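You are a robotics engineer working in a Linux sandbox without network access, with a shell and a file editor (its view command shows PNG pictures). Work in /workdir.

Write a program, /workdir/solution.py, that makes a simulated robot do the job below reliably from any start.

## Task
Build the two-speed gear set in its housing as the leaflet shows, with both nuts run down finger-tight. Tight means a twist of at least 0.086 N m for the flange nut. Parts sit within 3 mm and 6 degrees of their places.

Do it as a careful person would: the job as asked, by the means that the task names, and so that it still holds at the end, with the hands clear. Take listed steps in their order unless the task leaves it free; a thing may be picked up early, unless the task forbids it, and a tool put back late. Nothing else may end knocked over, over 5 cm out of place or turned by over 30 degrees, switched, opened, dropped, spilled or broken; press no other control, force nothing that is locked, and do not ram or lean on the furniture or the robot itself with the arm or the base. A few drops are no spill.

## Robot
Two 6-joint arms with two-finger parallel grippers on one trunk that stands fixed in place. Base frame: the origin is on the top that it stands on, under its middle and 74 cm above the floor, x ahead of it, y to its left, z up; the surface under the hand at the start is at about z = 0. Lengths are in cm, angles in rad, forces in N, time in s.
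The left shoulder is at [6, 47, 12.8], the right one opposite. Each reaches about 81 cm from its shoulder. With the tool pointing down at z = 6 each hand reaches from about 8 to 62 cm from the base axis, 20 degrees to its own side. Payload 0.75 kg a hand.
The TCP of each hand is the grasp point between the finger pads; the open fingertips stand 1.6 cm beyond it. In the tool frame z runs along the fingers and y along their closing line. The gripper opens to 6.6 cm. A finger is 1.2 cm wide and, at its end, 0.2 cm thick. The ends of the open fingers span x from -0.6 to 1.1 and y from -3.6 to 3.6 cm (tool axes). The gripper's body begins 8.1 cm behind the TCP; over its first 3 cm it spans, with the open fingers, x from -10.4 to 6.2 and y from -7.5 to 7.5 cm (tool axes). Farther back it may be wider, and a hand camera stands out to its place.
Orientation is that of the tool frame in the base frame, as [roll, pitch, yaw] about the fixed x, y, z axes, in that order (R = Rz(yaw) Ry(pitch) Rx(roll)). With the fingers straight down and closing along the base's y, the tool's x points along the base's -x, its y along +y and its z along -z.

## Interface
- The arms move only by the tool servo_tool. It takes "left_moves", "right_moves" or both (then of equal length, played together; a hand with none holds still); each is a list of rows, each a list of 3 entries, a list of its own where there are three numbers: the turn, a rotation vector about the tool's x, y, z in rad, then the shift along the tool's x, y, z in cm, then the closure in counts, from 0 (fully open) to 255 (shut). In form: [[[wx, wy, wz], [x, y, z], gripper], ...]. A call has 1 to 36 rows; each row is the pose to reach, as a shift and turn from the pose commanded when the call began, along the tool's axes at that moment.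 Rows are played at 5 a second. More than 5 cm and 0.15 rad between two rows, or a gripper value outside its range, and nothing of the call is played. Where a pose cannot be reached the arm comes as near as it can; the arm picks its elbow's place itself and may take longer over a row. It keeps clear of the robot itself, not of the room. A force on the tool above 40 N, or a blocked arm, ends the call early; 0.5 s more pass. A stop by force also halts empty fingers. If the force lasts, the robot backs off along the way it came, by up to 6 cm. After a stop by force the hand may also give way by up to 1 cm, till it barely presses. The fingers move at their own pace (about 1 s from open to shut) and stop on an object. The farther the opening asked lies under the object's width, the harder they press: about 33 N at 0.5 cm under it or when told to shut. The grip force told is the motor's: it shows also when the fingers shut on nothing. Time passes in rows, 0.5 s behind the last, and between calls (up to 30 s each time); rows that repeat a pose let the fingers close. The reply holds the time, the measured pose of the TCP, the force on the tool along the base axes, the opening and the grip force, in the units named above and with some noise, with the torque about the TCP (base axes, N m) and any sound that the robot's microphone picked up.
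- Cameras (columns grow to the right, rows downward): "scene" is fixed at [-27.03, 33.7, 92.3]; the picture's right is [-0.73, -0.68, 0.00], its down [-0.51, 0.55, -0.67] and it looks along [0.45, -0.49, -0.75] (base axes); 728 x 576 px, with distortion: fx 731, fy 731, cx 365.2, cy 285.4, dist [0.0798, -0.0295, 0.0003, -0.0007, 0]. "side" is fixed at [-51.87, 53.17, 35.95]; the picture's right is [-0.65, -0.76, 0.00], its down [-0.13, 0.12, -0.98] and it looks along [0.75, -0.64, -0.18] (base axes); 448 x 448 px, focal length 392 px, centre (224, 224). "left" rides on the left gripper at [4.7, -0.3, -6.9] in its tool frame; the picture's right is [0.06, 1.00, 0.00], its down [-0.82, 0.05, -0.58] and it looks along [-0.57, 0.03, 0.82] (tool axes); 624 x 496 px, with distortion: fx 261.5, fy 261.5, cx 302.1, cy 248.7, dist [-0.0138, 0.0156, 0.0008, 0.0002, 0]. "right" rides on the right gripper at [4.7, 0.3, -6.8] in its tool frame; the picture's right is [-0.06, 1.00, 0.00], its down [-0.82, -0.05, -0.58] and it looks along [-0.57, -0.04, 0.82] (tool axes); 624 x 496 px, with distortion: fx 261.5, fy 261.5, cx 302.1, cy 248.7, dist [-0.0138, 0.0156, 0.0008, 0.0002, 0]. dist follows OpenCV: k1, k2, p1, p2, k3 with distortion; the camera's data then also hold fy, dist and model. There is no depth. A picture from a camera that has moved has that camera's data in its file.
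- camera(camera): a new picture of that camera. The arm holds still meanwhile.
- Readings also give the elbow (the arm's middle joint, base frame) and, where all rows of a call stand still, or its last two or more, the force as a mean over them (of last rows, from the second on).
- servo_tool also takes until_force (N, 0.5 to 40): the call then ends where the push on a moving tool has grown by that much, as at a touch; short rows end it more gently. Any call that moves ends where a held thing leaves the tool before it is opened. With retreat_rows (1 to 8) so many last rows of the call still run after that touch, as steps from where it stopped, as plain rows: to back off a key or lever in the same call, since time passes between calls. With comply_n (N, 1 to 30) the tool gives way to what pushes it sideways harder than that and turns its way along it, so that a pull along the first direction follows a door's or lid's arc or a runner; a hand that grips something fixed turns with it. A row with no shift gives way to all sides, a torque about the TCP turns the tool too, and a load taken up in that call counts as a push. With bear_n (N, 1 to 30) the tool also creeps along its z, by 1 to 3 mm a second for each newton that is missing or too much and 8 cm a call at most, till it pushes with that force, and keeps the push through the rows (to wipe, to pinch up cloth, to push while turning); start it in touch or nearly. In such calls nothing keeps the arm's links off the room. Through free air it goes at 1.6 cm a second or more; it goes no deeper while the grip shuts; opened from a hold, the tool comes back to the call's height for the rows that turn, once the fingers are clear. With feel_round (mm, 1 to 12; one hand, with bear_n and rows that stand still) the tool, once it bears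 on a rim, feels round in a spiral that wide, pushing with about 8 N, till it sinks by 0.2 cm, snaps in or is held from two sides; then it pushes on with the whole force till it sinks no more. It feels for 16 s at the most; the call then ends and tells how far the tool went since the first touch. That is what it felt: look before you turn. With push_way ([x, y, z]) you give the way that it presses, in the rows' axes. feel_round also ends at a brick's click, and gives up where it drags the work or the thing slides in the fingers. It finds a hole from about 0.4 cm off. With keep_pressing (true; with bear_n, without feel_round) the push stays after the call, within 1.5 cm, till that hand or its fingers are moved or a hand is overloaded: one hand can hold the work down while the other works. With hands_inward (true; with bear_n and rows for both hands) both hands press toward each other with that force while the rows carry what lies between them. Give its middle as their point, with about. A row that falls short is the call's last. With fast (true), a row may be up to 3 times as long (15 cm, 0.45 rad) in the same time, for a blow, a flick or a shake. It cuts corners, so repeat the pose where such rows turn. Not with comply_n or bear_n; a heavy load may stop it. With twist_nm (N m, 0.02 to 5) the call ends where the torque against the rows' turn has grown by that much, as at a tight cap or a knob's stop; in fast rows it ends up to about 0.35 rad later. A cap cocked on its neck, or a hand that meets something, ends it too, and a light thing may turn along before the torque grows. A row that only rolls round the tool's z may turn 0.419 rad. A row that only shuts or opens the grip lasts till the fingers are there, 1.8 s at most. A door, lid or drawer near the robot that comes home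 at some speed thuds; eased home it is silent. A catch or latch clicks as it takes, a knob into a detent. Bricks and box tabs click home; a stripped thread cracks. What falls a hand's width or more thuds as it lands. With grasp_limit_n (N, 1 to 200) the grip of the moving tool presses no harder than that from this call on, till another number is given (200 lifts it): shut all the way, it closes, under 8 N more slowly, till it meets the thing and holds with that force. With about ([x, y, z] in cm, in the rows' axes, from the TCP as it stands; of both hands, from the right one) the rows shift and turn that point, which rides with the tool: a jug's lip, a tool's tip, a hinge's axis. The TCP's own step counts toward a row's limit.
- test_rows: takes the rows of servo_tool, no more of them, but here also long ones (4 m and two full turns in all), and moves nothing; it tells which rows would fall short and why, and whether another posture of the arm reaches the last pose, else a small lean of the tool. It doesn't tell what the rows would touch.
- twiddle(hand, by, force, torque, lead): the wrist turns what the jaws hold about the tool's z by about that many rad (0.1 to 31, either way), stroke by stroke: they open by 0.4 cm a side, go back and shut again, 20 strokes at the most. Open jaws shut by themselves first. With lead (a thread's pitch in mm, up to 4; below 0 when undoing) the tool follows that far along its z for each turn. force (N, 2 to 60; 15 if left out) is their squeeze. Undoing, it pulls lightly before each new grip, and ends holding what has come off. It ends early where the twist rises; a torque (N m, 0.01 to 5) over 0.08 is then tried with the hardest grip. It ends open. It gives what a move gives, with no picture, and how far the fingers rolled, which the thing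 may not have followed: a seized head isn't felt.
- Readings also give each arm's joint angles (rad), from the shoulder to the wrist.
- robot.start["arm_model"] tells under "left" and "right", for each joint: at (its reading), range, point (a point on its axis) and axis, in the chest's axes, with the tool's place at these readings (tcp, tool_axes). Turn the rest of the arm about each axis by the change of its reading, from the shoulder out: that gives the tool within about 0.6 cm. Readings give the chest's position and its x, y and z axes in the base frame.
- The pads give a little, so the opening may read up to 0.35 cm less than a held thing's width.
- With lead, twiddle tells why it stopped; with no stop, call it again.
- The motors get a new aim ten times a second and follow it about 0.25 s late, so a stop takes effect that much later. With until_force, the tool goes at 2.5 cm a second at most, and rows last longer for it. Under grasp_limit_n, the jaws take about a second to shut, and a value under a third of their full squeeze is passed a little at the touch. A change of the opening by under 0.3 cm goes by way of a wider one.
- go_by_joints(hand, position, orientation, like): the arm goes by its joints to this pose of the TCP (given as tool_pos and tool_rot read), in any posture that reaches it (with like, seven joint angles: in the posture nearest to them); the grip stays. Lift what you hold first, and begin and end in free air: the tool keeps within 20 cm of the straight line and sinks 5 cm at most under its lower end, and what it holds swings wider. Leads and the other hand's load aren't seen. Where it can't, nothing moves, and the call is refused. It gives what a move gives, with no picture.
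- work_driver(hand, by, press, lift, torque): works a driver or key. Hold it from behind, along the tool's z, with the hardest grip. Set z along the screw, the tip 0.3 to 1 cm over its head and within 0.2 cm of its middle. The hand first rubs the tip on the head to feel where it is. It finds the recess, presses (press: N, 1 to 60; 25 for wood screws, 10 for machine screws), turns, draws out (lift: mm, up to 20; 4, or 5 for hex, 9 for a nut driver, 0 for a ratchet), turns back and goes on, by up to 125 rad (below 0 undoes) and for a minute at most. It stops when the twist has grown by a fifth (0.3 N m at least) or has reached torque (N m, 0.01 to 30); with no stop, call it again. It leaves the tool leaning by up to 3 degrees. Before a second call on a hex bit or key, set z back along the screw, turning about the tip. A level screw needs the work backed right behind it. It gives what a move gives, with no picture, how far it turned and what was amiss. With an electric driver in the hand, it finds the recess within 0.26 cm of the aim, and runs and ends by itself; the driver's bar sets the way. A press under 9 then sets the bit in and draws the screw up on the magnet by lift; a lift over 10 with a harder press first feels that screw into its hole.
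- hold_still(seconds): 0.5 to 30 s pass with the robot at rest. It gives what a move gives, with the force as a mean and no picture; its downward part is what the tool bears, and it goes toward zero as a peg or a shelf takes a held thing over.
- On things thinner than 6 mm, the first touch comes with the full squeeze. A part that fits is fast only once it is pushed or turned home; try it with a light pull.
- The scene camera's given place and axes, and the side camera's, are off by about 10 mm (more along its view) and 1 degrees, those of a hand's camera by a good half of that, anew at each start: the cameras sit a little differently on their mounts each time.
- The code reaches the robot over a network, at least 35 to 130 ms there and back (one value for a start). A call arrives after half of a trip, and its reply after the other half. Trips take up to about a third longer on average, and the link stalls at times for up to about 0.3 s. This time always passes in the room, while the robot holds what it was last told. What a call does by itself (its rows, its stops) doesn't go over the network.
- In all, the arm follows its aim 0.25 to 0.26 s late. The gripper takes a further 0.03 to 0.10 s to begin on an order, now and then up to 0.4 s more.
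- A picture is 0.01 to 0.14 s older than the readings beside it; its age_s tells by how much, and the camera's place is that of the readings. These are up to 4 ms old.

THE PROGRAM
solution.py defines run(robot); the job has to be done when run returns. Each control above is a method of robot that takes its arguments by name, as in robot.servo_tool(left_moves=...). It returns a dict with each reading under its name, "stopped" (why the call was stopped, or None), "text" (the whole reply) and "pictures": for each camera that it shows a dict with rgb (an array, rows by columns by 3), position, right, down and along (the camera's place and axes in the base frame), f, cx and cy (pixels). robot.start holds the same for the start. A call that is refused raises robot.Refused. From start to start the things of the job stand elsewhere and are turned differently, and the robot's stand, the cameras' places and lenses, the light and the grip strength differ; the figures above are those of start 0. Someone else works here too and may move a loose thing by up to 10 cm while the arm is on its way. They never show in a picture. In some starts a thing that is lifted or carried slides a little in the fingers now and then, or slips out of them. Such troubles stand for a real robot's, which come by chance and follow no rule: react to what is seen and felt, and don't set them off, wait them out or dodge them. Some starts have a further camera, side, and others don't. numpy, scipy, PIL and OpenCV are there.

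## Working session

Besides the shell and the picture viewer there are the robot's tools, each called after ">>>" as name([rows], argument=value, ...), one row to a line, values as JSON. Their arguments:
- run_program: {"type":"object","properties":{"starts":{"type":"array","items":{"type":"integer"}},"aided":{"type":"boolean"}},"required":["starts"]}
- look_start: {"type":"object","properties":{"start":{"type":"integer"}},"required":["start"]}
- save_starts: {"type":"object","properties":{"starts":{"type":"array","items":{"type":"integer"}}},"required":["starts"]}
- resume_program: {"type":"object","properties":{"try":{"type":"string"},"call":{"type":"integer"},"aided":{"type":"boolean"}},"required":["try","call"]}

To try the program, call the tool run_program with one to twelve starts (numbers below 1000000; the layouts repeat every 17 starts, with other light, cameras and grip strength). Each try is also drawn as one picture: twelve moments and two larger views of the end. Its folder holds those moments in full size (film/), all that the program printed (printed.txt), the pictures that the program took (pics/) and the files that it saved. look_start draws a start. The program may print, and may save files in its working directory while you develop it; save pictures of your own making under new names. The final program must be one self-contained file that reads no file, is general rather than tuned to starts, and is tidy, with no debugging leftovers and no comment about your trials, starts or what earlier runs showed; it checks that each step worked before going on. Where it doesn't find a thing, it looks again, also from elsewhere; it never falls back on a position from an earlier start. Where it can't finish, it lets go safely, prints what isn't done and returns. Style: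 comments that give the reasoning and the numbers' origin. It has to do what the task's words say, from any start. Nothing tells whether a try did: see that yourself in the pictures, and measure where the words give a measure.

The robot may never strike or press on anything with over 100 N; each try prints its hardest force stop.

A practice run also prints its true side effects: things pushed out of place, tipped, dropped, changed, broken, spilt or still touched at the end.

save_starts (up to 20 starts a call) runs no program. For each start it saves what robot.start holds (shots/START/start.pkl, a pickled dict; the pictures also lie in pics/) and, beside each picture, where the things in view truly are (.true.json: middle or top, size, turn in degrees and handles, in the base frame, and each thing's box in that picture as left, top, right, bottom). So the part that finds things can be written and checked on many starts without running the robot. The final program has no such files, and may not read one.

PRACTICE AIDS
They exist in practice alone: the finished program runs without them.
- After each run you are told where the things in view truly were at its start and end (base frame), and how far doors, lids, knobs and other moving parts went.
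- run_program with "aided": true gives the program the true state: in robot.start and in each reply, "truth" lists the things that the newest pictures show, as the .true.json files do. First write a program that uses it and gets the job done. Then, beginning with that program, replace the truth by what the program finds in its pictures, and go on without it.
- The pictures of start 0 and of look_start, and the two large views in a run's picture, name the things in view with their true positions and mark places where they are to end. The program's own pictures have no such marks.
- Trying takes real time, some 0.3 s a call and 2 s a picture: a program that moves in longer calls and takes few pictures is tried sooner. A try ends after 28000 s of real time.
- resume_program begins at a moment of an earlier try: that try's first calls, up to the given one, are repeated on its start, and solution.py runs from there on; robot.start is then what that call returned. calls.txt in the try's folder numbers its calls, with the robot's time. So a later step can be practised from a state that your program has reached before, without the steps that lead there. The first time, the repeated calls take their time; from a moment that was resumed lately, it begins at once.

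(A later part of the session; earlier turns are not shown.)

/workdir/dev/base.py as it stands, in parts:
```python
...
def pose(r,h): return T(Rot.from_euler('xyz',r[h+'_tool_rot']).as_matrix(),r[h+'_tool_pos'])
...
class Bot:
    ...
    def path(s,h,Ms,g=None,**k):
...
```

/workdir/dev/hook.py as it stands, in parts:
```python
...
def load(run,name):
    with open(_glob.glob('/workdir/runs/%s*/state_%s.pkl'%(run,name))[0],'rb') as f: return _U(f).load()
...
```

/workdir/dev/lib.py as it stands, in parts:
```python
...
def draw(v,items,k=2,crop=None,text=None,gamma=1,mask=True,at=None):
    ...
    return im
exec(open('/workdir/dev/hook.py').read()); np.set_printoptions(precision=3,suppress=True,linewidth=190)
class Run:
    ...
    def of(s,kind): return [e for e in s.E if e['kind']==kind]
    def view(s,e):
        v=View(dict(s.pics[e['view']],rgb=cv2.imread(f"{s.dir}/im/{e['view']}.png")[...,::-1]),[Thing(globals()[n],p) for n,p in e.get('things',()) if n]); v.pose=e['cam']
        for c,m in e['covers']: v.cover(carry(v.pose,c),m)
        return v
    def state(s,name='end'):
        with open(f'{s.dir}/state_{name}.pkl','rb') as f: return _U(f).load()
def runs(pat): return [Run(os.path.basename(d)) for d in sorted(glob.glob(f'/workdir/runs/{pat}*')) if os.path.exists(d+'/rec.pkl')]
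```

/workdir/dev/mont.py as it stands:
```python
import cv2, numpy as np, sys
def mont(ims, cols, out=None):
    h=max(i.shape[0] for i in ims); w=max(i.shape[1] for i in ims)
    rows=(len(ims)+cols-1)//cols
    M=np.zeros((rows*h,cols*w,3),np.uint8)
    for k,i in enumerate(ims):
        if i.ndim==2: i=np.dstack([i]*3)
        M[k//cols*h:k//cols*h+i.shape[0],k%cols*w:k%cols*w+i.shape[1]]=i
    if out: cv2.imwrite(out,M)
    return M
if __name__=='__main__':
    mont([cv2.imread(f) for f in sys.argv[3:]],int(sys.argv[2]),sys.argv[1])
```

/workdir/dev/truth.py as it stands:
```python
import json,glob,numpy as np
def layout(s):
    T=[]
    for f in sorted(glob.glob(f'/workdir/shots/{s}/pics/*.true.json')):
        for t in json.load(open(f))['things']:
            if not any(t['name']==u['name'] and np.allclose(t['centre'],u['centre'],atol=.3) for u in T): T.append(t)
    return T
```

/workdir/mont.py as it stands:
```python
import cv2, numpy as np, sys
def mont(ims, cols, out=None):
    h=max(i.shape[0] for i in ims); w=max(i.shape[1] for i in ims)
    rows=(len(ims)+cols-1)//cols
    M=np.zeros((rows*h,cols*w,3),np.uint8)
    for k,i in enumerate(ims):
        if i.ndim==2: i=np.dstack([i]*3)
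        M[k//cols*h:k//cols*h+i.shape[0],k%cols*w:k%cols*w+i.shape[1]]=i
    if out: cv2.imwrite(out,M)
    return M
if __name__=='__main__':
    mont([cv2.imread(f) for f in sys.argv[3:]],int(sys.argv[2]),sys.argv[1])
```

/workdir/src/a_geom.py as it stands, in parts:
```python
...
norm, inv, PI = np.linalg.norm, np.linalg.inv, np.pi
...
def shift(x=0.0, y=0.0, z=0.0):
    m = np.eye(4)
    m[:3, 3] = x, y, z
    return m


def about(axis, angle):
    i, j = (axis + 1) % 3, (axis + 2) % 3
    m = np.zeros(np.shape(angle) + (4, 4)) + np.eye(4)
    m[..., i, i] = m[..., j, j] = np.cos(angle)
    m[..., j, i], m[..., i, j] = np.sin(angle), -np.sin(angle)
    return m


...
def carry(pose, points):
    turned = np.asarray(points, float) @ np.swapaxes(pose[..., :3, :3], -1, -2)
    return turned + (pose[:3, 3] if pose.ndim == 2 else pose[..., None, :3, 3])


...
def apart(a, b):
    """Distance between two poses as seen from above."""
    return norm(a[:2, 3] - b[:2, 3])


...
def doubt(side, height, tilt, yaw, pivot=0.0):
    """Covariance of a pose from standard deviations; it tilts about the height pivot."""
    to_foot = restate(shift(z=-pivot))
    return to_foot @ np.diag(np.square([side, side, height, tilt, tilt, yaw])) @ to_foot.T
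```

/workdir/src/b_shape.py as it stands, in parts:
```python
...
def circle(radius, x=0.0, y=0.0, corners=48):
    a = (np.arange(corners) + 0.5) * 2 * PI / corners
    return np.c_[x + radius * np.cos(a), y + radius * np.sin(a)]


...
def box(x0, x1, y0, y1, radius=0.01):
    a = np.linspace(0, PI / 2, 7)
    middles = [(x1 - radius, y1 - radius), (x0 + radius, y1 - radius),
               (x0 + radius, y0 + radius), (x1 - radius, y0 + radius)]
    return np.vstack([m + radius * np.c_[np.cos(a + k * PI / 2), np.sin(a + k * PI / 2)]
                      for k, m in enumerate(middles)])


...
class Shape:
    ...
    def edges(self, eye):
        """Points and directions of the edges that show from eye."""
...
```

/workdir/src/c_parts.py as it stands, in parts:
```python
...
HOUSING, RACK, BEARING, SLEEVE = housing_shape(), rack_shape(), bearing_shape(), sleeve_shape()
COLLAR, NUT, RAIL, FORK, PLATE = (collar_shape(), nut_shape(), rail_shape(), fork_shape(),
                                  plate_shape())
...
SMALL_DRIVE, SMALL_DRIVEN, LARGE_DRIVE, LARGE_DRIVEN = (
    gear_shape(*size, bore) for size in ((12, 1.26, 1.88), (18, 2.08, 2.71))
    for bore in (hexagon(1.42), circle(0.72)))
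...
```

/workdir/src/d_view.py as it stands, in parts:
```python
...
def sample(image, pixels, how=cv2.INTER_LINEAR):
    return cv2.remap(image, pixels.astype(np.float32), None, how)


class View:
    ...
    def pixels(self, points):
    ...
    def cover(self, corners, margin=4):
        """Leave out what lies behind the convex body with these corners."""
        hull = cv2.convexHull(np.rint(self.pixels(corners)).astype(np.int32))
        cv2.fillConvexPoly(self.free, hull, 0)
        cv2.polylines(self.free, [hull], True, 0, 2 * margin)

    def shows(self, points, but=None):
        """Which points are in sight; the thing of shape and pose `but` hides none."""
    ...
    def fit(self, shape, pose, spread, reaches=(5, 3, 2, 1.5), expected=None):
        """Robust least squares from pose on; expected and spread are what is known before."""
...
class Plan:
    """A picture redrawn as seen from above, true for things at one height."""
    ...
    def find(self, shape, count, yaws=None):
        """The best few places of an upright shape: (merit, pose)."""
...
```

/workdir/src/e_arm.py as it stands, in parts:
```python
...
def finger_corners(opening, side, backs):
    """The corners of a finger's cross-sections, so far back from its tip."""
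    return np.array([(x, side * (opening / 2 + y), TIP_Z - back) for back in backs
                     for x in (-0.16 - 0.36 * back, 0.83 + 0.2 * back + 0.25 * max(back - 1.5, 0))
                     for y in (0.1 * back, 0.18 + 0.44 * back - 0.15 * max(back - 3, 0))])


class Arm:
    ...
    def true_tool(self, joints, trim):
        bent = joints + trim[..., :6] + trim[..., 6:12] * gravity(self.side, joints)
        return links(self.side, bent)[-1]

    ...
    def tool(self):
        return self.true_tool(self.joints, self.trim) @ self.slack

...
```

>>> run_program(starts=[2,4,8,12,13,14])

```text
start 2: the program ran to its end; ended at 93 s after 53 calls; force stops 0; side effects: none; picture: runs/010_start2/film.png
truly, at the start (base frame, cm): ball bearing middle [26.3, 11.6, 0.5], turned -144.0 degrees; ball bearing middle [10.0, 9.4, 0.5], turned -179.0 degrees; ball bearing middle [18.8, 17.1, 0.5], turned -72.0 degrees; ball bearing middle [8.6, 18.0, 0.5], turned 25.0 degrees; input shaft middle [36.0, 17.5, 5.0], turned -25.0 degrees; output shaft middle [36.0, 12.5, 5.0], turned -12.0 degrees; small drive gear middle [41.8, 0.1, 0.7], turned -90.0 degrees; large driven gear middle [29.7, -37.8, 0.7], turned -175.0 degrees; large drive gear middle [13.0, -16.2, 0.7], turned 32.0 degrees; small driven gear middle [25.6, 25.8, 0.7], turned 34.0 degrees; spacer sleeve middle [37.7, -13.2, 1.0], turned 169.0 degrees; grooved shift collar middle [7.5, -30.9, 1.0], turned 95.0 degrees; shift fork middle [28.2, -45.1, 1.2], turned -4.0 degrees; shift rail middle [36.0, 7.5, 3.8], turned 92.0 degrees; bearing plate middle [40.3, -31.4, 0.5], turned -88.0 degrees; flange nut middle [15.3, 3.0, 0.5], turned -70.0 degrees
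truly, at the end (base frame, cm): ball bearing middle [26.3, 11.6, 0.5], turned -144.0 degrees; ball bearing middle [10.0, 9.4, 0.5], turned -179.0 degrees; ball bearing middle [18.8, 17.1, 0.5], turned -72.0 degrees; ball bearing middle [8.6, 18.0, 0.5], turned 25.0 degrees; input shaft middle [36.0, 17.5, 5.0], turned -25.0 degrees; output shaft middle [36.0, 12.5, 5.0], turned -12.0 degrees; small drive gear middle [41.8, 0.1, 0.7], turned -90.0 degrees; large driven gear middle [29.7, -37.8, 0.7], turned -175.0 degrees; large drive gear middle [13.0, -16.2, 0.7], turned 32.0 degrees; small driven gear middle [25.6, 25.8, 0.7], turned 34.0 degrees; spacer sleeve middle [37.7, -13.2, 1.0], turned 169.0 degrees; grooved shift collar middle [7.5, -30.9, 1.0], turned 95.0 degrees; shift fork middle [28.2, -45.1, 1.2], turned -4.0 degrees; shift rail middle [36.0, 7.5, 3.8], turned 92.0 degrees; bearing plate middle [40.3, -31.4, 0.5], turned -88.0 degrees; flange nut middle [15.3, 3.0, 0.5], turned -70.0 degrees
calls 53 sim 92.7 real 141 cpu 19

start 4: the program ran to its end; ended at 91 s after 53 calls; force stops 0; side effects: none; picture: runs/010_start4/film.png
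truly, at the start (base frame, cm): ball bearing middle [15.5, 31.8, 0.5], turned 53.0 degrees; ball bearing middle [25.3, 24.0, 0.5], turned 163.0 degrees; ball bearing middle [25.6, 35.7, 0.5], turned -33.0 degrees; ball bearing middle [46.0, 14.6, 0.5], turned 14.0 degrees; input shaft middle [41.0, 32.5, 5.0], turned -25.0 degrees; output shaft middle [41.0, 27.5, 5.0], turned -12.0 degrees; small drive gear middle [42.2, -5.9, 0.7], turned 115.0 degrees; large driven gear middle [20.6, -16.4, 0.7], turned 7.0 degrees; large drive gear middle [42.9, -35.1, 0.7], turned 30.0 degrees; small driven gear middle [13.2, 23.9, 0.7], turned -49.0 degrees; spacer sleeve middle [33.8, -34.8, 1.0], turned -54.0 degrees; grooved shift collar middle [23.6, -8.9, 1.0], turned -156.0 degrees; shift fork middle [49.8, -3.4, 1.2], turned -69.0 degrees; shift rail middle [41.0, 22.5, 3.8], turned 92.0 degrees; bearing plate middle [41.1, -19.8, 0.5], turned 72.0 degrees; flange nut middle [40.9, 15.3, 0.5], turned 118.0 degrees
truly, at the end (base frame, cm): ball bearing middle [15.5, 31.8, 0.5], turned 53.0 degrees; ball bearing middle [25.3, 24.0, 0.5], turned 163.0 degrees; ball bearing middle [25.6, 35.7, 0.5], turned -33.0 degrees; ball bearing middle [46.0, 14.6, 0.5], turned 14.0 degrees; input shaft middle [41.0, 32.5, 5.0], turned -25.0 degrees; output shaft middle [41.0, 27.5, 5.0], turned -12.0 degrees; small drive gear middle [42.2, -5.9, 0.7], turned 115.0 degrees; large driven gear middle [20.6, -16.4, 0.7], turned 7.0 degrees; large drive gear middle [42.9, -35.1, 0.7], turned 30.0 degrees; small driven gear middle [13.2, 23.9, 0.7], turned -49.0 degrees; spacer sleeve middle [33.8, -34.8, 1.0], turned -54.0 degrees; grooved shift collar middle [23.6, -8.9, 1.0],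 turned -156.0 degrees; shift fork middle [49.8, -3.4, 1.2], turned -69.0 degrees; shift rail middle [41.0, 22.5, 3.8], turned 92.0 degrees; bearing plate middle [41.1, -19.8, 0.5], turned 72.0 degrees; flange nut middle [40.9, 15.3, 0.5], turned 118.0 degrees
calls 53 sim 91.0 real 134 cpu 19

start 8: the program ran to its end; ended at 92 s after 53 calls; force stops 0; side effects: none; picture: runs/010_start8/film.png
truly, at the start (base frame, cm): ball bearing middle [26.3, 18.0, 0.5], turned 4.0 degrees; ball bearing middle [25.4, 6.5, 0.5], turned -168.0 degrees; ball bearing middle [50.5, 23.8, 0.5], turned -180.0 degrees; ball bearing middle [44.9, -4.7, 0.5], turned -1.0 degrees; input shaft middle [41.0, 17.5, 5.0], turned -25.0 degrees; output shaft middle [41.0, 12.5, 5.0], turned -12.0 degrees; small drive gear middle [19.9, 21.1, 0.7], turned -76.0 degrees; large driven gear middle [44.7, -18.8, 0.7], turned -98.0 degrees; large drive gear middle [24.9, -37.1, 0.7], turned 158.0 degrees; small driven gear middle [25.9, 25.2, 0.7], turned -80.0 degrees; spacer sleeve middle [18.1, -28.5, 1.0], turned 142.0 degrees; grooved shift collar middle [36.9, -49.7, 1.0], turned -78.0 degrees; shift fork middle [19.7, -47.3, 1.2], turned 83.0 degrees; shift rail middle [41.0, 7.5, 3.8], turned 92.0 degrees; bearing plate middle [40.2, -35.4, 0.5], turned -100.0 degrees; flange nut middle [52.1, 1.4, 0.5], turned -73.0 degrees
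truly, at the end (base frame, cm): ball bearing middle [26.3, 18.0, 0.5], turned 4.0 degrees; ball bearing middle [25.4, 6.5, 0.5], turned -168.0 degrees; ball bearing middle [50.5, 23.8, 0.5], turned -180.0 degrees; ball bearing middle [44.9, -4.7, 0.5], turned -1.0 degrees; input shaft middle [41.0, 17.5, 5.0], turned -25.0 degrees; output shaft middle [41.0, 12.5, 5.0], turned -12.0 degrees; small drive gear middle [19.9, 21.1, 0.7], turned -76.0 degrees; large driven gear middle [44.7, -18.8, 0.7], turned -98.0 degrees; large drive gear middle [24.9, -37.1, 0.7], turned 158.0 degrees; small driven gear middle [25.9, 25.2, 0.7], turned -80.0 degrees; spacer sleeve middle [18.1, -28.5, 1.0], turned 142.0 degrees; grooved shift collar middle [36.9, -49.7, 1.0], turned -78.0 degrees; shift fork middle [19.7, -47.3, 1.2], turned 83.0 degrees; shift rail middle [41.0, 7.5, 3.8], turned 92.0 degrees; bearing plate middle [40.2, -35.4, 0.5], turned -100.0 degrees; flange nut middle [52.1, 1.4, 0.5], turned -73.0 degrees
calls 53 sim 92.0 real 141 cpu 19

start 12: the program ran to its end; ended at 90 s after 53 calls; force stops 0; side effects: none; picture: runs/010_start12/film.png
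truly, at the start (base frame, cm): ball bearing middle [28.1, 24.2, 0.5], turned 76.0 degrees; ball bearing middle [19.8, 5.0, 0.5], turned -55.0 degrees; ball bearing middle [30.6, 40.1, 0.5], turned 118.0 degrees; ball bearing middle [22.2, 35.9, 0.5], turned -162.0 degrees; input shaft middle [41.0, 27.5, 5.0], turned -25.0 degrees; output shaft middle [41.0, 22.5, 5.0], turned -12.0 degrees; small drive gear middle [16.8, -6.9, 0.7], turned -10.0 degrees; large driven gear middle [3.5, -13.1, 0.7], turned -35.0 degrees; large drive gear middle [18.7, -34.4, 0.7], turned -175.0 degrees; small driven gear middle [42.2, -3.7, 0.7], turned 154.0 degrees; spacer sleeve middle [23.2, -14.9, 1.0], turned -115.0 degrees; grooved shift collar middle [36.3, -21.0, 1.0], turned -96.0 degrees; shift fork middle [35.6, -38.0, 1.2], turned 108.0 degrees; shift rail middle [41.0, 17.5, 3.8], turned 92.0 degrees; bearing plate middle [58.0, -32.2, 0.5], turned -152.0 degrees; flange nut middle [40.7, 8.5, 0.5], turned -37.0 degrees
truly, at the end (base frame, cm): ball bearing middle [28.1, 24.2, 0.5], turned 76.0 degrees; ball bearing middle [19.8, 5.0, 0.5], turned -55.0 degrees; ball bearing middle [30.6, 40.1, 0.5], turned 118.0 degrees; ball bearing middle [22.2, 35.9, 0.5], turned -162.0 degrees; input shaft middle [41.0, 27.5, 5.0], turned -25.0 degrees; output shaft middle [41.0, 22.5, 5.0], turned -12.0 degrees; small drive gear middle [16.8, -6.9, 0.7], turned -10.0 degrees; large driven gear middle [3.5, -13.1, 0.7], turned -35.0 degrees; large drive gear middle [18.7, -34.4, 0.7], turned -175.0 degrees; small driven gear middle [42.2, -3.7, 0.7], turned 154.0 degrees; spacer sleeve middle [23.2, -14.9, 1.0], turned -115.0 degrees; grooved shift collar middle [36.3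, -21.0, 1.0], turned -96.0 degrees; shift fork middle [35.6, -38.0, 1.2], turned 108.0 degrees; shift rail middle [41.0, 17.5, 3.8], turned 92.0 degrees; bearing plate middle [58.0, -32.2, 0.5], turned -152.0 degrees; flange nut middle [40.7, 8.5, 0.5], turned -37.0 degrees
calls 53 sim 90.1 real 132 cpu 19

start 13: the program ran to its end; ended at 93 s after 53 calls; force stops 0; side effects: none; picture: runs/010_start13/film.png
truly, at the start (base frame, cm): ball bearing middle [47.7, 8.7, 0.5], turned -51.0 degrees; ball bearing middle [32.9, 46.5, 0.5], turned 144.0 degrees; ball bearing middle [19.4, 15.4, 0.5], turned -162.0 degrees; ball bearing middle [21.2, 22.8, 0.5], turned -36.0 degrees; input shaft middle [41.0, 32.5, 5.0], turned -25.0 degrees; output shaft middle [41.0, 27.5, 5.0], turned -12.0 degrees; small drive gear middle [29.3, 37.7, 0.7], turned -34.0 degrees; large driven gear middle [21.1, -2.0, 0.7], turned 99.0 degrees; large drive gear middle [29.0, -17.1, 0.7], turned 80.0 degrees; small driven gear middle [10.8, 15.3, 0.7], turned 133.0 degrees; spacer sleeve middle [41.8, 14.3, 1.0], turned 37.0 degrees; grooved shift collar middle [9.6, -21.3, 1.0], turned -19.0 degrees; shift fork middle [16.2, -22.7, 1.2], turned 101.0 degrees; shift rail middle [41.0, 22.5, 3.8], turned 92.0 degrees; bearing plate middle [42.0, -29.7, 0.5], turned -175.0 degrees; flange nut middle [44.8, -5.0, 0.5], turned -27.0 degrees
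truly, at the end (base frame, cm): ball bearing middle [47.7, 8.7, 0.5], turned -51.0 degrees; ball bearing middle [32.9, 46.5, 0.5], turned 144.0 degrees; ball bearing middle [19.4, 15.4, 0.5], turned -162.0 degrees; ball bearing middle [21.2, 22.8, 0.5], turned -36.0 degrees; input shaft middle [41.0, 32.5, 5.0], turned -25.0 degrees; output shaft middle [41.0, 27.5, 5.0], turned -12.0 degrees; small drive gear middle [29.3, 37.7, 0.7], turned -34.0 degrees; large driven gear middle [21.1, -2.0, 0.7], turned 99.0 degrees; large drive gear middle [29.0, -17.1, 0.7], turned 80.0 degrees; small driven gear middle [10.8, 15.3, 0.7], turned 133.0 degrees; spacer sleeve middle [41.8, 14.3, 1.0], turned 37.0 degrees; grooved shift collar middle [9.6, -21.3, 1.0], turned -19.0 degrees; shift fork middle [16.2, -22.7, 1.2], turned 101.0 degrees; shift rail middle [41.0, 22.5, 3.8], turned 92.0 degrees; bearing plate middle [42.0, -29.7, 0.5], turned -175.0 degrees; flange nut middle [44.8, -5.0, 0.5], turned -27.0 degrees
calls 53 sim 93.4 real 133 cpu 20

start 14: the program ran to its end; ended at 90 s after 53 calls; force stops 0; side effects: none; picture: runs/010_start14/film.png
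truly, at the start (base frame, cm): ball bearing middle [41.9, 29.8, 0.5], turned 125.0 degrees; ball bearing middle [47.6, 23.5, 0.5], turned 155.0 degrees; ball bearing middle [6.8, 11.5, 0.5], turned -169.0 degrees; ball bearing middle [23.7, 22.5, 0.5], turned 164.0 degrees; input shaft middle [41.0, 17.5, 5.0], turned -25.0 degrees; output shaft middle [41.0, 12.5, 5.0], turned -12.0 degrees; small drive gear middle [19.6, 4.2, 0.7], turned -109.0 degrees; large driven gear middle [16.2, -29.0, 0.7], turned -53.0 degrees; large drive gear middle [21.1, -4.0, 0.7], turned 47.0 degrees; small driven gear middle [11.2, 20.6, 0.7], turned -121.0 degrees; spacer sleeve middle [44.3, -16.3, 1.0], turned 118.0 degrees; grooved shift collar middle [28.6, -41.2, 1.0], turned -12.0 degrees; shift fork middle [45.5, -25.7, 1.2], turned -27.0 degrees; shift rail middle [41.0, 7.5, 3.8], turned 92.0 degrees; bearing plate middle [57.0, -40.1, 0.5], turned 5.0 degrees; flange nut middle [34.6, 9.6, 0.5], turned -89.0 degrees
truly, at the end (base frame, cm): ball bearing middle [41.9, 29.8, 0.5], turned 125.0 degrees; ball bearing middle [47.6, 23.5, 0.5], turned 155.0 degrees; ball bearing middle [6.8, 11.5, 0.5], turned -169.0 degrees; ball bearing middle [23.7, 22.5, 0.5], turned 164.0 degrees; input shaft middle [41.0, 17.5, 5.0], turned -25.0 degrees; output shaft middle [41.0, 12.5, 5.0], turned -12.0 degrees; small drive gear middle [19.6, 4.2, 0.7], turned -109.0 degrees; large driven gear middle [16.2, -29.0, 0.7], turned -53.0 degrees; large drive gear middle [21.1, -4.0, 0.7], turned 47.0 degrees; small driven gear middle [11.2, 20.6, 0.7], turned -121.0 degrees; spacer sleeve middle [44.3, -16.3, 1.0], turned 118.0 degrees; grooved shift collar middle [28.6, -41.2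, 1.0], turned -12.0 degrees; shift fork middle [45.5, -25.7, 1.2], turned -27.0 degrees; shift rail middle [41.0, 7.5, 3.8], turned 92.0 degrees; bearing plate middle [57.0, -40.1, 0.5], turned 5.0 degrees; flange nut middle [34.6, 9.6, 0.5], turned -89.0 degrees
calls 53 sim 89.7 real 142 cpu 19
```

```bash
cd /workdir && cat >> dev/lib.py <<'E'
from truth import layout
TN={'ball bearing':'BEARING','input shaft':'INPUT_SHAFT','output shaft':'OUTPUT_SHAFT','small drive gear':'SMALL_DRIVE','large driven gear':'LARGE_DRIVEN','large drive gear':'LARGE_DRIVE','small driven gear':'SMALL_DRIVEN','grooved shift collar':'COLLAR','spacer sleeve':'SLEEVE','shift fork':'FORK','bearing plate':'PLATE','flange nut':'NUT','shift rail':'RAIL'}
def truepose(t):
    n=TN[t['name']]; M=shift(*t['centre'][:2],t['foot_top_z'][0])@about(Z,np.radians(t['yaw']))
    return n,M@{'FORK':shift(2.3),'PLATE':shift(0,1.15)}.get(n,np.eye(4))
def truelayout(R):
    T=[truepose(t) for t in layout(int(R.name.split('start')[1])%17)]
    return T+[('RACK',shift(*M[:2,3])) for n,M in T if n=='OUTPUT_SHAFT']
def calviews(R,b):
    for e in R.of('look'):
        a=[a for a in b.arms if a.side==e['side']][0]; tool=a.true_tool(e['joints'],a.trim)
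        v=R.view(dict(e,cam=tool@a.mount,covers=[])); v.things=[b.housing]
        for side,backs in itertools.product((-1,1),((0,1.5),(1.5,3),(3,7))): v.cover(carry(tool,finger_corners(e['width'],side,backs)))
        yield v
E
cat > t.py <<'E'
import sys; sys.path.insert(0,'/workdir/dev')
from lib import *
from multiprocessing import Pool
cv2.setNumThreads(1)
def one(name):
    R=Run(name); b=R.state(); T=truelayout(R); out=[]
    for v in calviews(R,b):
        eye=v.pose[:3,3]; ray=v.pose[:3,:3]@[0,-.35,1]; mid=eye-ray*eye[2]/ray[2]; plans={}
        for n in 'BEARING SMALL_DRIVEN LARGE_DRIVEN COLLAR SLEEVE NUT FORK PLATE RACK'.split():
            s=globals()[n]; cell=.125 if s.radius<3 else .25; k=(s.face,cell)
            if k not in plans: plans[k]=Plan(v,mid,25,s.face,cell)
            for m,p in plans[k].find(s,5 if s.radius<3 else 2):
                if m<.25: continue
                f=v.fit(s,p,doubt(.5,.15,.01,.2),(3,2,1.5,1.5))
                d=[(apart(M,f.pose),q) for q,M in T]; dd,q=min(d)
                tot=len(s.edges((inv(f.pose)@v.pose)[:3,3])[0])
                out.append(dict(run=name,view=v.id,n=n,merit=m,share=f.share,seen=f.count/max(tot,1),pose=f.pose,d=dd,true=q,dist=norm(eye-f.pose[:3,3]),off=f.pose[:3,3]-T[int(np.argmin([x[0] for x in d]))][1][:3,3]))
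    return out
t=time.time()
O=sum(Pool(2).map(one,[R.name for R in runs('009')+runs('010')]),[]); print(time.time()-t,len(O))
pickle.dump(O,open('dev/det.pkl','wb'))
E
OMP_NUM_THREADS=1 python t.py; cat > t2.py <<'E'
import sys; sys.path.insert(0,'/workdir/dev')
from lib import *
O=pickle.load(open('dev/det.pkl','rb'))
for n in dict.fromkeys(o['n'] for o in O):
    E=[o for o in O if o['n']==n and o['seen']>.7 and o['dist']<42]
    good=lambda o:o['d']<1 and o['true'][:10]==n[:10]
    for lab,G in(('true',[o for o in E if good(o)]),('other',[o for o in E if not good(o) and o['d']<2.5]),('none',[o for o in E if not good(o) and o['d']>=2.5])):
        if G: print(n,lab,len(G),'merit',np.percentile([o['merit'] for o in G],[0,10,50,90,100]).round(2),'share',np.percentile([o['share'] for o in G],[0,10,50,90,100]).round(2),(np.mean([o['off'] for o in G],0),np.std([o['off'] for o in G],0)) if lab=='true' else '')
E
python t2.py
```

```text
180.41984581947327 4713
BEARING true 166 merit [0.33 0.44 0.92 0.97 0.98] share [0.2  0.44 0.89 0.96 0.99] (array([ 0.21 ,  0.154, -0.108]), array([0.374, 0.271, 0.073]))
BEARING other 229 merit [0.26 0.38 0.52 0.72 0.88] share [0.14 0.26 0.38 0.57 0.85] 
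BEARING none 130 merit [0.27 0.32 0.46 0.55 0.73] share [0.13 0.27 0.39 0.54 0.66] 
SMALL_DRIVEN true 80 merit [0.25 0.31 0.54 0.75 0.79] share [0.4  0.64 0.77 0.82 0.86] (array([0.093, 0.114, 0.042]), array([0.326, 0.244, 0.092]))
SMALL_DRIVEN other 1 merit [0.27 0.27 0.27 0.27 0.27] share [0.35 0.35 0.35 0.35 0.35] 
SMALL_DRIVEN none 5 merit [0.25 0.25 0.26 0.29 0.3 ] share [0.22 0.22 0.27 0.3  0.32] 
LARGE_DRIVEN true 69 merit [0.26 0.39 0.59 0.76 0.82] share [0.51 0.67 0.77 0.82 0.83] (array([0.073, 0.024, 0.117]), array([0.405, 0.201, 0.111]))
LARGE_DRIVEN other 1 merit [0.25 0.25 0.25 0.25 0.25] share [0.25 0.25 0.25 0.25 0.25] 
COLLAR true 40 merit [0.35 0.6  0.9  0.97 0.98] share [0.31 0.8  0.94 0.98 1.  ] (array([ 0.236, -0.051,  0.012]), array([0.355, 0.286, 0.073]))
COLLAR other 333 merit [0.32 0.41 0.72 0.91 0.96] share [0.19 0.31 0.54 0.68 0.9 ] 
COLLAR none 179 merit [0.27 0.37 0.48 0.56 0.77] share [0.15 0.25 0.35 0.52 0.7 ] 
SLEEVE true 52 merit [0.54 0.67 0.83 0.94 0.97] share [0.37 0.6  0.84 0.94 0.99] (array([ 0.197,  0.07 , -0.127]), array([0.334, 0.249, 0.079]))
SLEEVE other 477 merit [0.36 0.56 0.69 0.9  0.95] share [0.19 0.32 0.49 0.62 0.89] 
SLEEVE none 138 merit [0.28 0.44 0.57 0.68 0.78] share [0.15 0.27 0.36 0.53 0.69] 
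NUT true 44 merit [0.6  0.73 0.88 0.93 0.94] share [0.62 0.8  0.94 0.98 1.  ] (array([ 0.198,  0.17 , -0.019]), array([0.367, 0.246, 0.046]))
NUT other 389 merit [0.28 0.54 0.76 0.86 0.93] share [0.22 0.36 0.54 0.87 0.97] 
NUT none 150 merit [0.34 0.47 0.61 0.9  0.95] share [0.22 0.34 0.5  0.97 1.  ] 
FORK true 22 merit [0.55 0.73 0.79 0.86 0.88] share [0.41 0.89 0.93 0.96 0.97] (array([0.087, 0.051, 0.041]), array([0.319, 0.177, 0.118]))
FORK other 24 merit [0.52 0.53 0.56 0.63 0.8 ] share [0.22 0.23 0.33 0.37 0.41] 
FORK none 116 merit [0.42 0.48 0.55 0.6  0.64] share [0.15 0.21 0.29 0.39 0.51] 
PLATE true 27 merit [0.45 0.59 0.72 0.82 0.9 ] share [0.69 0.82 0.88 0.92 0.96] (array([ 0.202, -0.004,  0.065]), array([0.303, 0.176, 0.147]))
PLATE other 67 merit [0.26 0.29 0.34 0.39 0.43] share [0.15 0.22 0.3  0.39 0.46] 
PLATE none 36 merit [0.26 0.27 0.31 0.35 0.42] share [0.08 0.17 0.27 0.37 0.42] 
RACK other 46 merit [0.42 0.51 0.69 0.78 0.87] share [0.33 0.46 0.84 0.91 0.99] 
RACK none 99 merit [0.31 0.41 0.54 0.67 0.74] share [0.14 0.26 0.44 0.58 0.7 ] 
```

```bash
cd /workdir && cat > t2.py <<'E'
import sys; sys.path.insert(0,'/workdir/dev')
from lib import *
O=pickle.load(open('dev/det.pkl','rb'))
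O=[o for o in O if o['seen']>.7 and o['dist']<42 and o['share']>.6]
PATCH=dict(BEARING=circle(1.14),SMALL_DRIVEN=circle(1.05),LARGE_DRIVEN=circle(1.6),COLLAR=circle(1.15),SLEEVE=circle(.97),NUT=circle(.72),FORK=box(-3,-1.5,-.4,.4,.3),PLATE=box(-6,6,-1.95,1.95,1.9),RACK=box(-1.4,1.4,-6.3,6.3,1.3))
ims=[]
for name in dict.fromkeys(o['run'] for o in O):
    R=Run(name); b=R.state(); T=truelayout(R)
    for v in calviews(R,b):
        eye=v.pose[:3,3]; ray=v.pose[:3,:3]@[0,-.35,1]; mid=eye-ray*eye[2]/ray[2]
        for o in O:
            if o['run']==name and o['view']==v.id:
                s=globals()[o['n']]
                P=carry(o['pose'],np.insert(PATCH[o['n']],2,s.face,1)); P=P[v.shows(P)]
                Q=carry(o['pose'],np.insert(circle(s.radius+1.2),2,0,1)); Q=Q[v.shows(Q)]
                c=np.median(sample(v.image,v.pixels(P)[None])[0],0)+3; g=np.median(sample(v.image,v.pixels(Q)[None])[0],0)+3
                r=np.log(c/g); o['col']=np.array([r[1],r[0]-r[1],r[2]-r[1],np.log(g[0]/g[1]),np.log(g[2]/g[1]),np.log(g[1]**2/g[0]/g[2])])
                if o['n']=='RACK' and o['d']<1 and o['true']=='OUTPUT_SHAFT': o['true']='RACK'
                o['good']=o['d']<1.3 and o['true'][:10]==o['n'][:10]
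                if not o['good'] and o['share']>.7: ims.append(draw(v,[(s,o['pose'])],2,120,'%s %.2f'%(o['n'][:3],o['share'])))
for n in dict.fromkeys(o['n'] for o in O):
    E=[o for o in O if o['n']==n]
    for t in dict.fromkeys(o['true'] for o in E if o['good']):
        C=np.array([o['col'] for o in E if o['good'] and o['true']==t]); print(t,len(C),*np.percentile(C,[0,5,50,95,100],axis=0).T.round(2))
print(len(ims)); mont(ims[:180],15,'v/a.png')
pickle.dump(O,open('dev/det2.pkl','wb'))
E
python t2.py
```

```text
BEARING 146 [-0.69 -0.64 -0.44 -0.19 -0.03] [0.29 0.4  0.77 1.09 1.22] [-0.5  -0.4  -0.2  -0.06 -0.01] [-0.11 -0.1  -0.05 -0.02  0.01] [-0.13 -0.09 -0.04  0.03  0.05] [-0.02  0.02  0.1   0.15  0.17]
LARGE_DRIVEN 37 [0.03 0.1  0.3  0.51 0.61] [0.03 0.03 0.06 0.09 0.11] [-0.04 -0.02  0.03  0.07  0.08] [-0.09 -0.08 -0.05 -0.03 -0.02] [-0.1  -0.1  -0.03  0.03  0.04] [-0.01  0.01  0.09  0.15  0.17]
LARGE_DRIVE 30 [-1.39 -1.33 -1.08 -0.42 -0.39] [0.   0.02 0.06 0.08 0.1 ] [0.09 0.1  0.13 0.15 0.15] [-0.1  -0.09 -0.05 -0.03 -0.03] [-0.09 -0.08 -0.03  0.01  0.01] [0.03 0.03 0.09 0.16 0.17]
NUT 45 [-0.03  0.02  0.24  0.44  0.54] [0.03 0.04 0.08 0.1  0.13] [-0.02  0.01  0.03  0.05  0.06] [-0.11 -0.1  -0.06 -0.04 -0.03] [-0.1  -0.1  -0.04  0.03  0.04] [0.01 0.03 0.13 0.14 0.15]
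COLLAR 37 [0.03 0.06 0.22 0.48 0.76] [0.04 0.04 0.07 0.1  0.11] [-0.02 -0.01  0.03  0.08  0.09] [-0.1  -0.08 -0.05 -0.03 -0.02] [-0.1  -0.09 -0.04  0.01  0.02] [0.02 0.03 0.09 0.14 0.15]
SLEEVE 47 [-0.35 -0.31 -0.17  0.27  0.37] [0.14 0.18 0.35 0.45 0.47] [-0.81 -0.78 -0.59 -0.39 -0.36] [-0.1  -0.1  -0.04 -0.02  0.01] [-0.16 -0.1  -0.03  0.03  0.03] [-0.01 -0.    0.1   0.15  0.2 ]
SMALL_DRIVEN 39 [0.09 0.1  0.25 0.36 0.46] [0.   0.04 0.08 0.11 0.12] [-0.03 -0.    0.03  0.05  0.08] [-0.11 -0.1  -0.05 -0.01 -0.  ] [-0.11 -0.1  -0.04  0.02  0.05] [-0.01  0.03  0.1   0.14  0.15]
SMALL_DRIVE 34 [-1.49 -1.42 -1.21 -0.76 -0.67] [0.02 0.03 0.08 0.11 0.12] [0.07 0.08 0.12 0.15 0.16] [-0.11 -0.1  -0.06 -0.02 -0.01] [-0.11 -0.1  -0.05  0.03  0.03] [0.   0.01 0.12 0.15 0.17]
RACK 39 [0.17 0.19 0.42 0.55 0.56] [0.02 0.03 0.07 0.09 0.11] [-0.06 -0.05  0.    0.06  0.1 ] [-0.1  -0.08 -0.05 -0.01 -0.01] [-0.12 -0.11 -0.05  0.03  0.03] [0.01 0.02 0.1  0.14 0.16]
FORK 21 [-0.73 -0.58 -0.27  0.2   0.22] [0.1  0.1  0.49 0.54 0.61] [-1.2  -1.17 -1.08 -0.49 -0.46] [-0.1  -0.1  -0.07 -0.03 -0.03] [-0.09 -0.09 -0.03  0.01  0.01] [0.03 0.03 0.11 0.14 0.17]
PLATE 27 [-0.3  -0.22 -0.13 -0.09 -0.05] [0.   0.01 0.02 0.03 0.03] [0.12 0.14 0.2  0.21 0.22] [-0.11 -0.11 -0.07 -0.05 -0.05] [-0.09 -0.09 -0.04  0.01  0.02] [0.03 0.05 0.11 0.16 0.16]
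209
```

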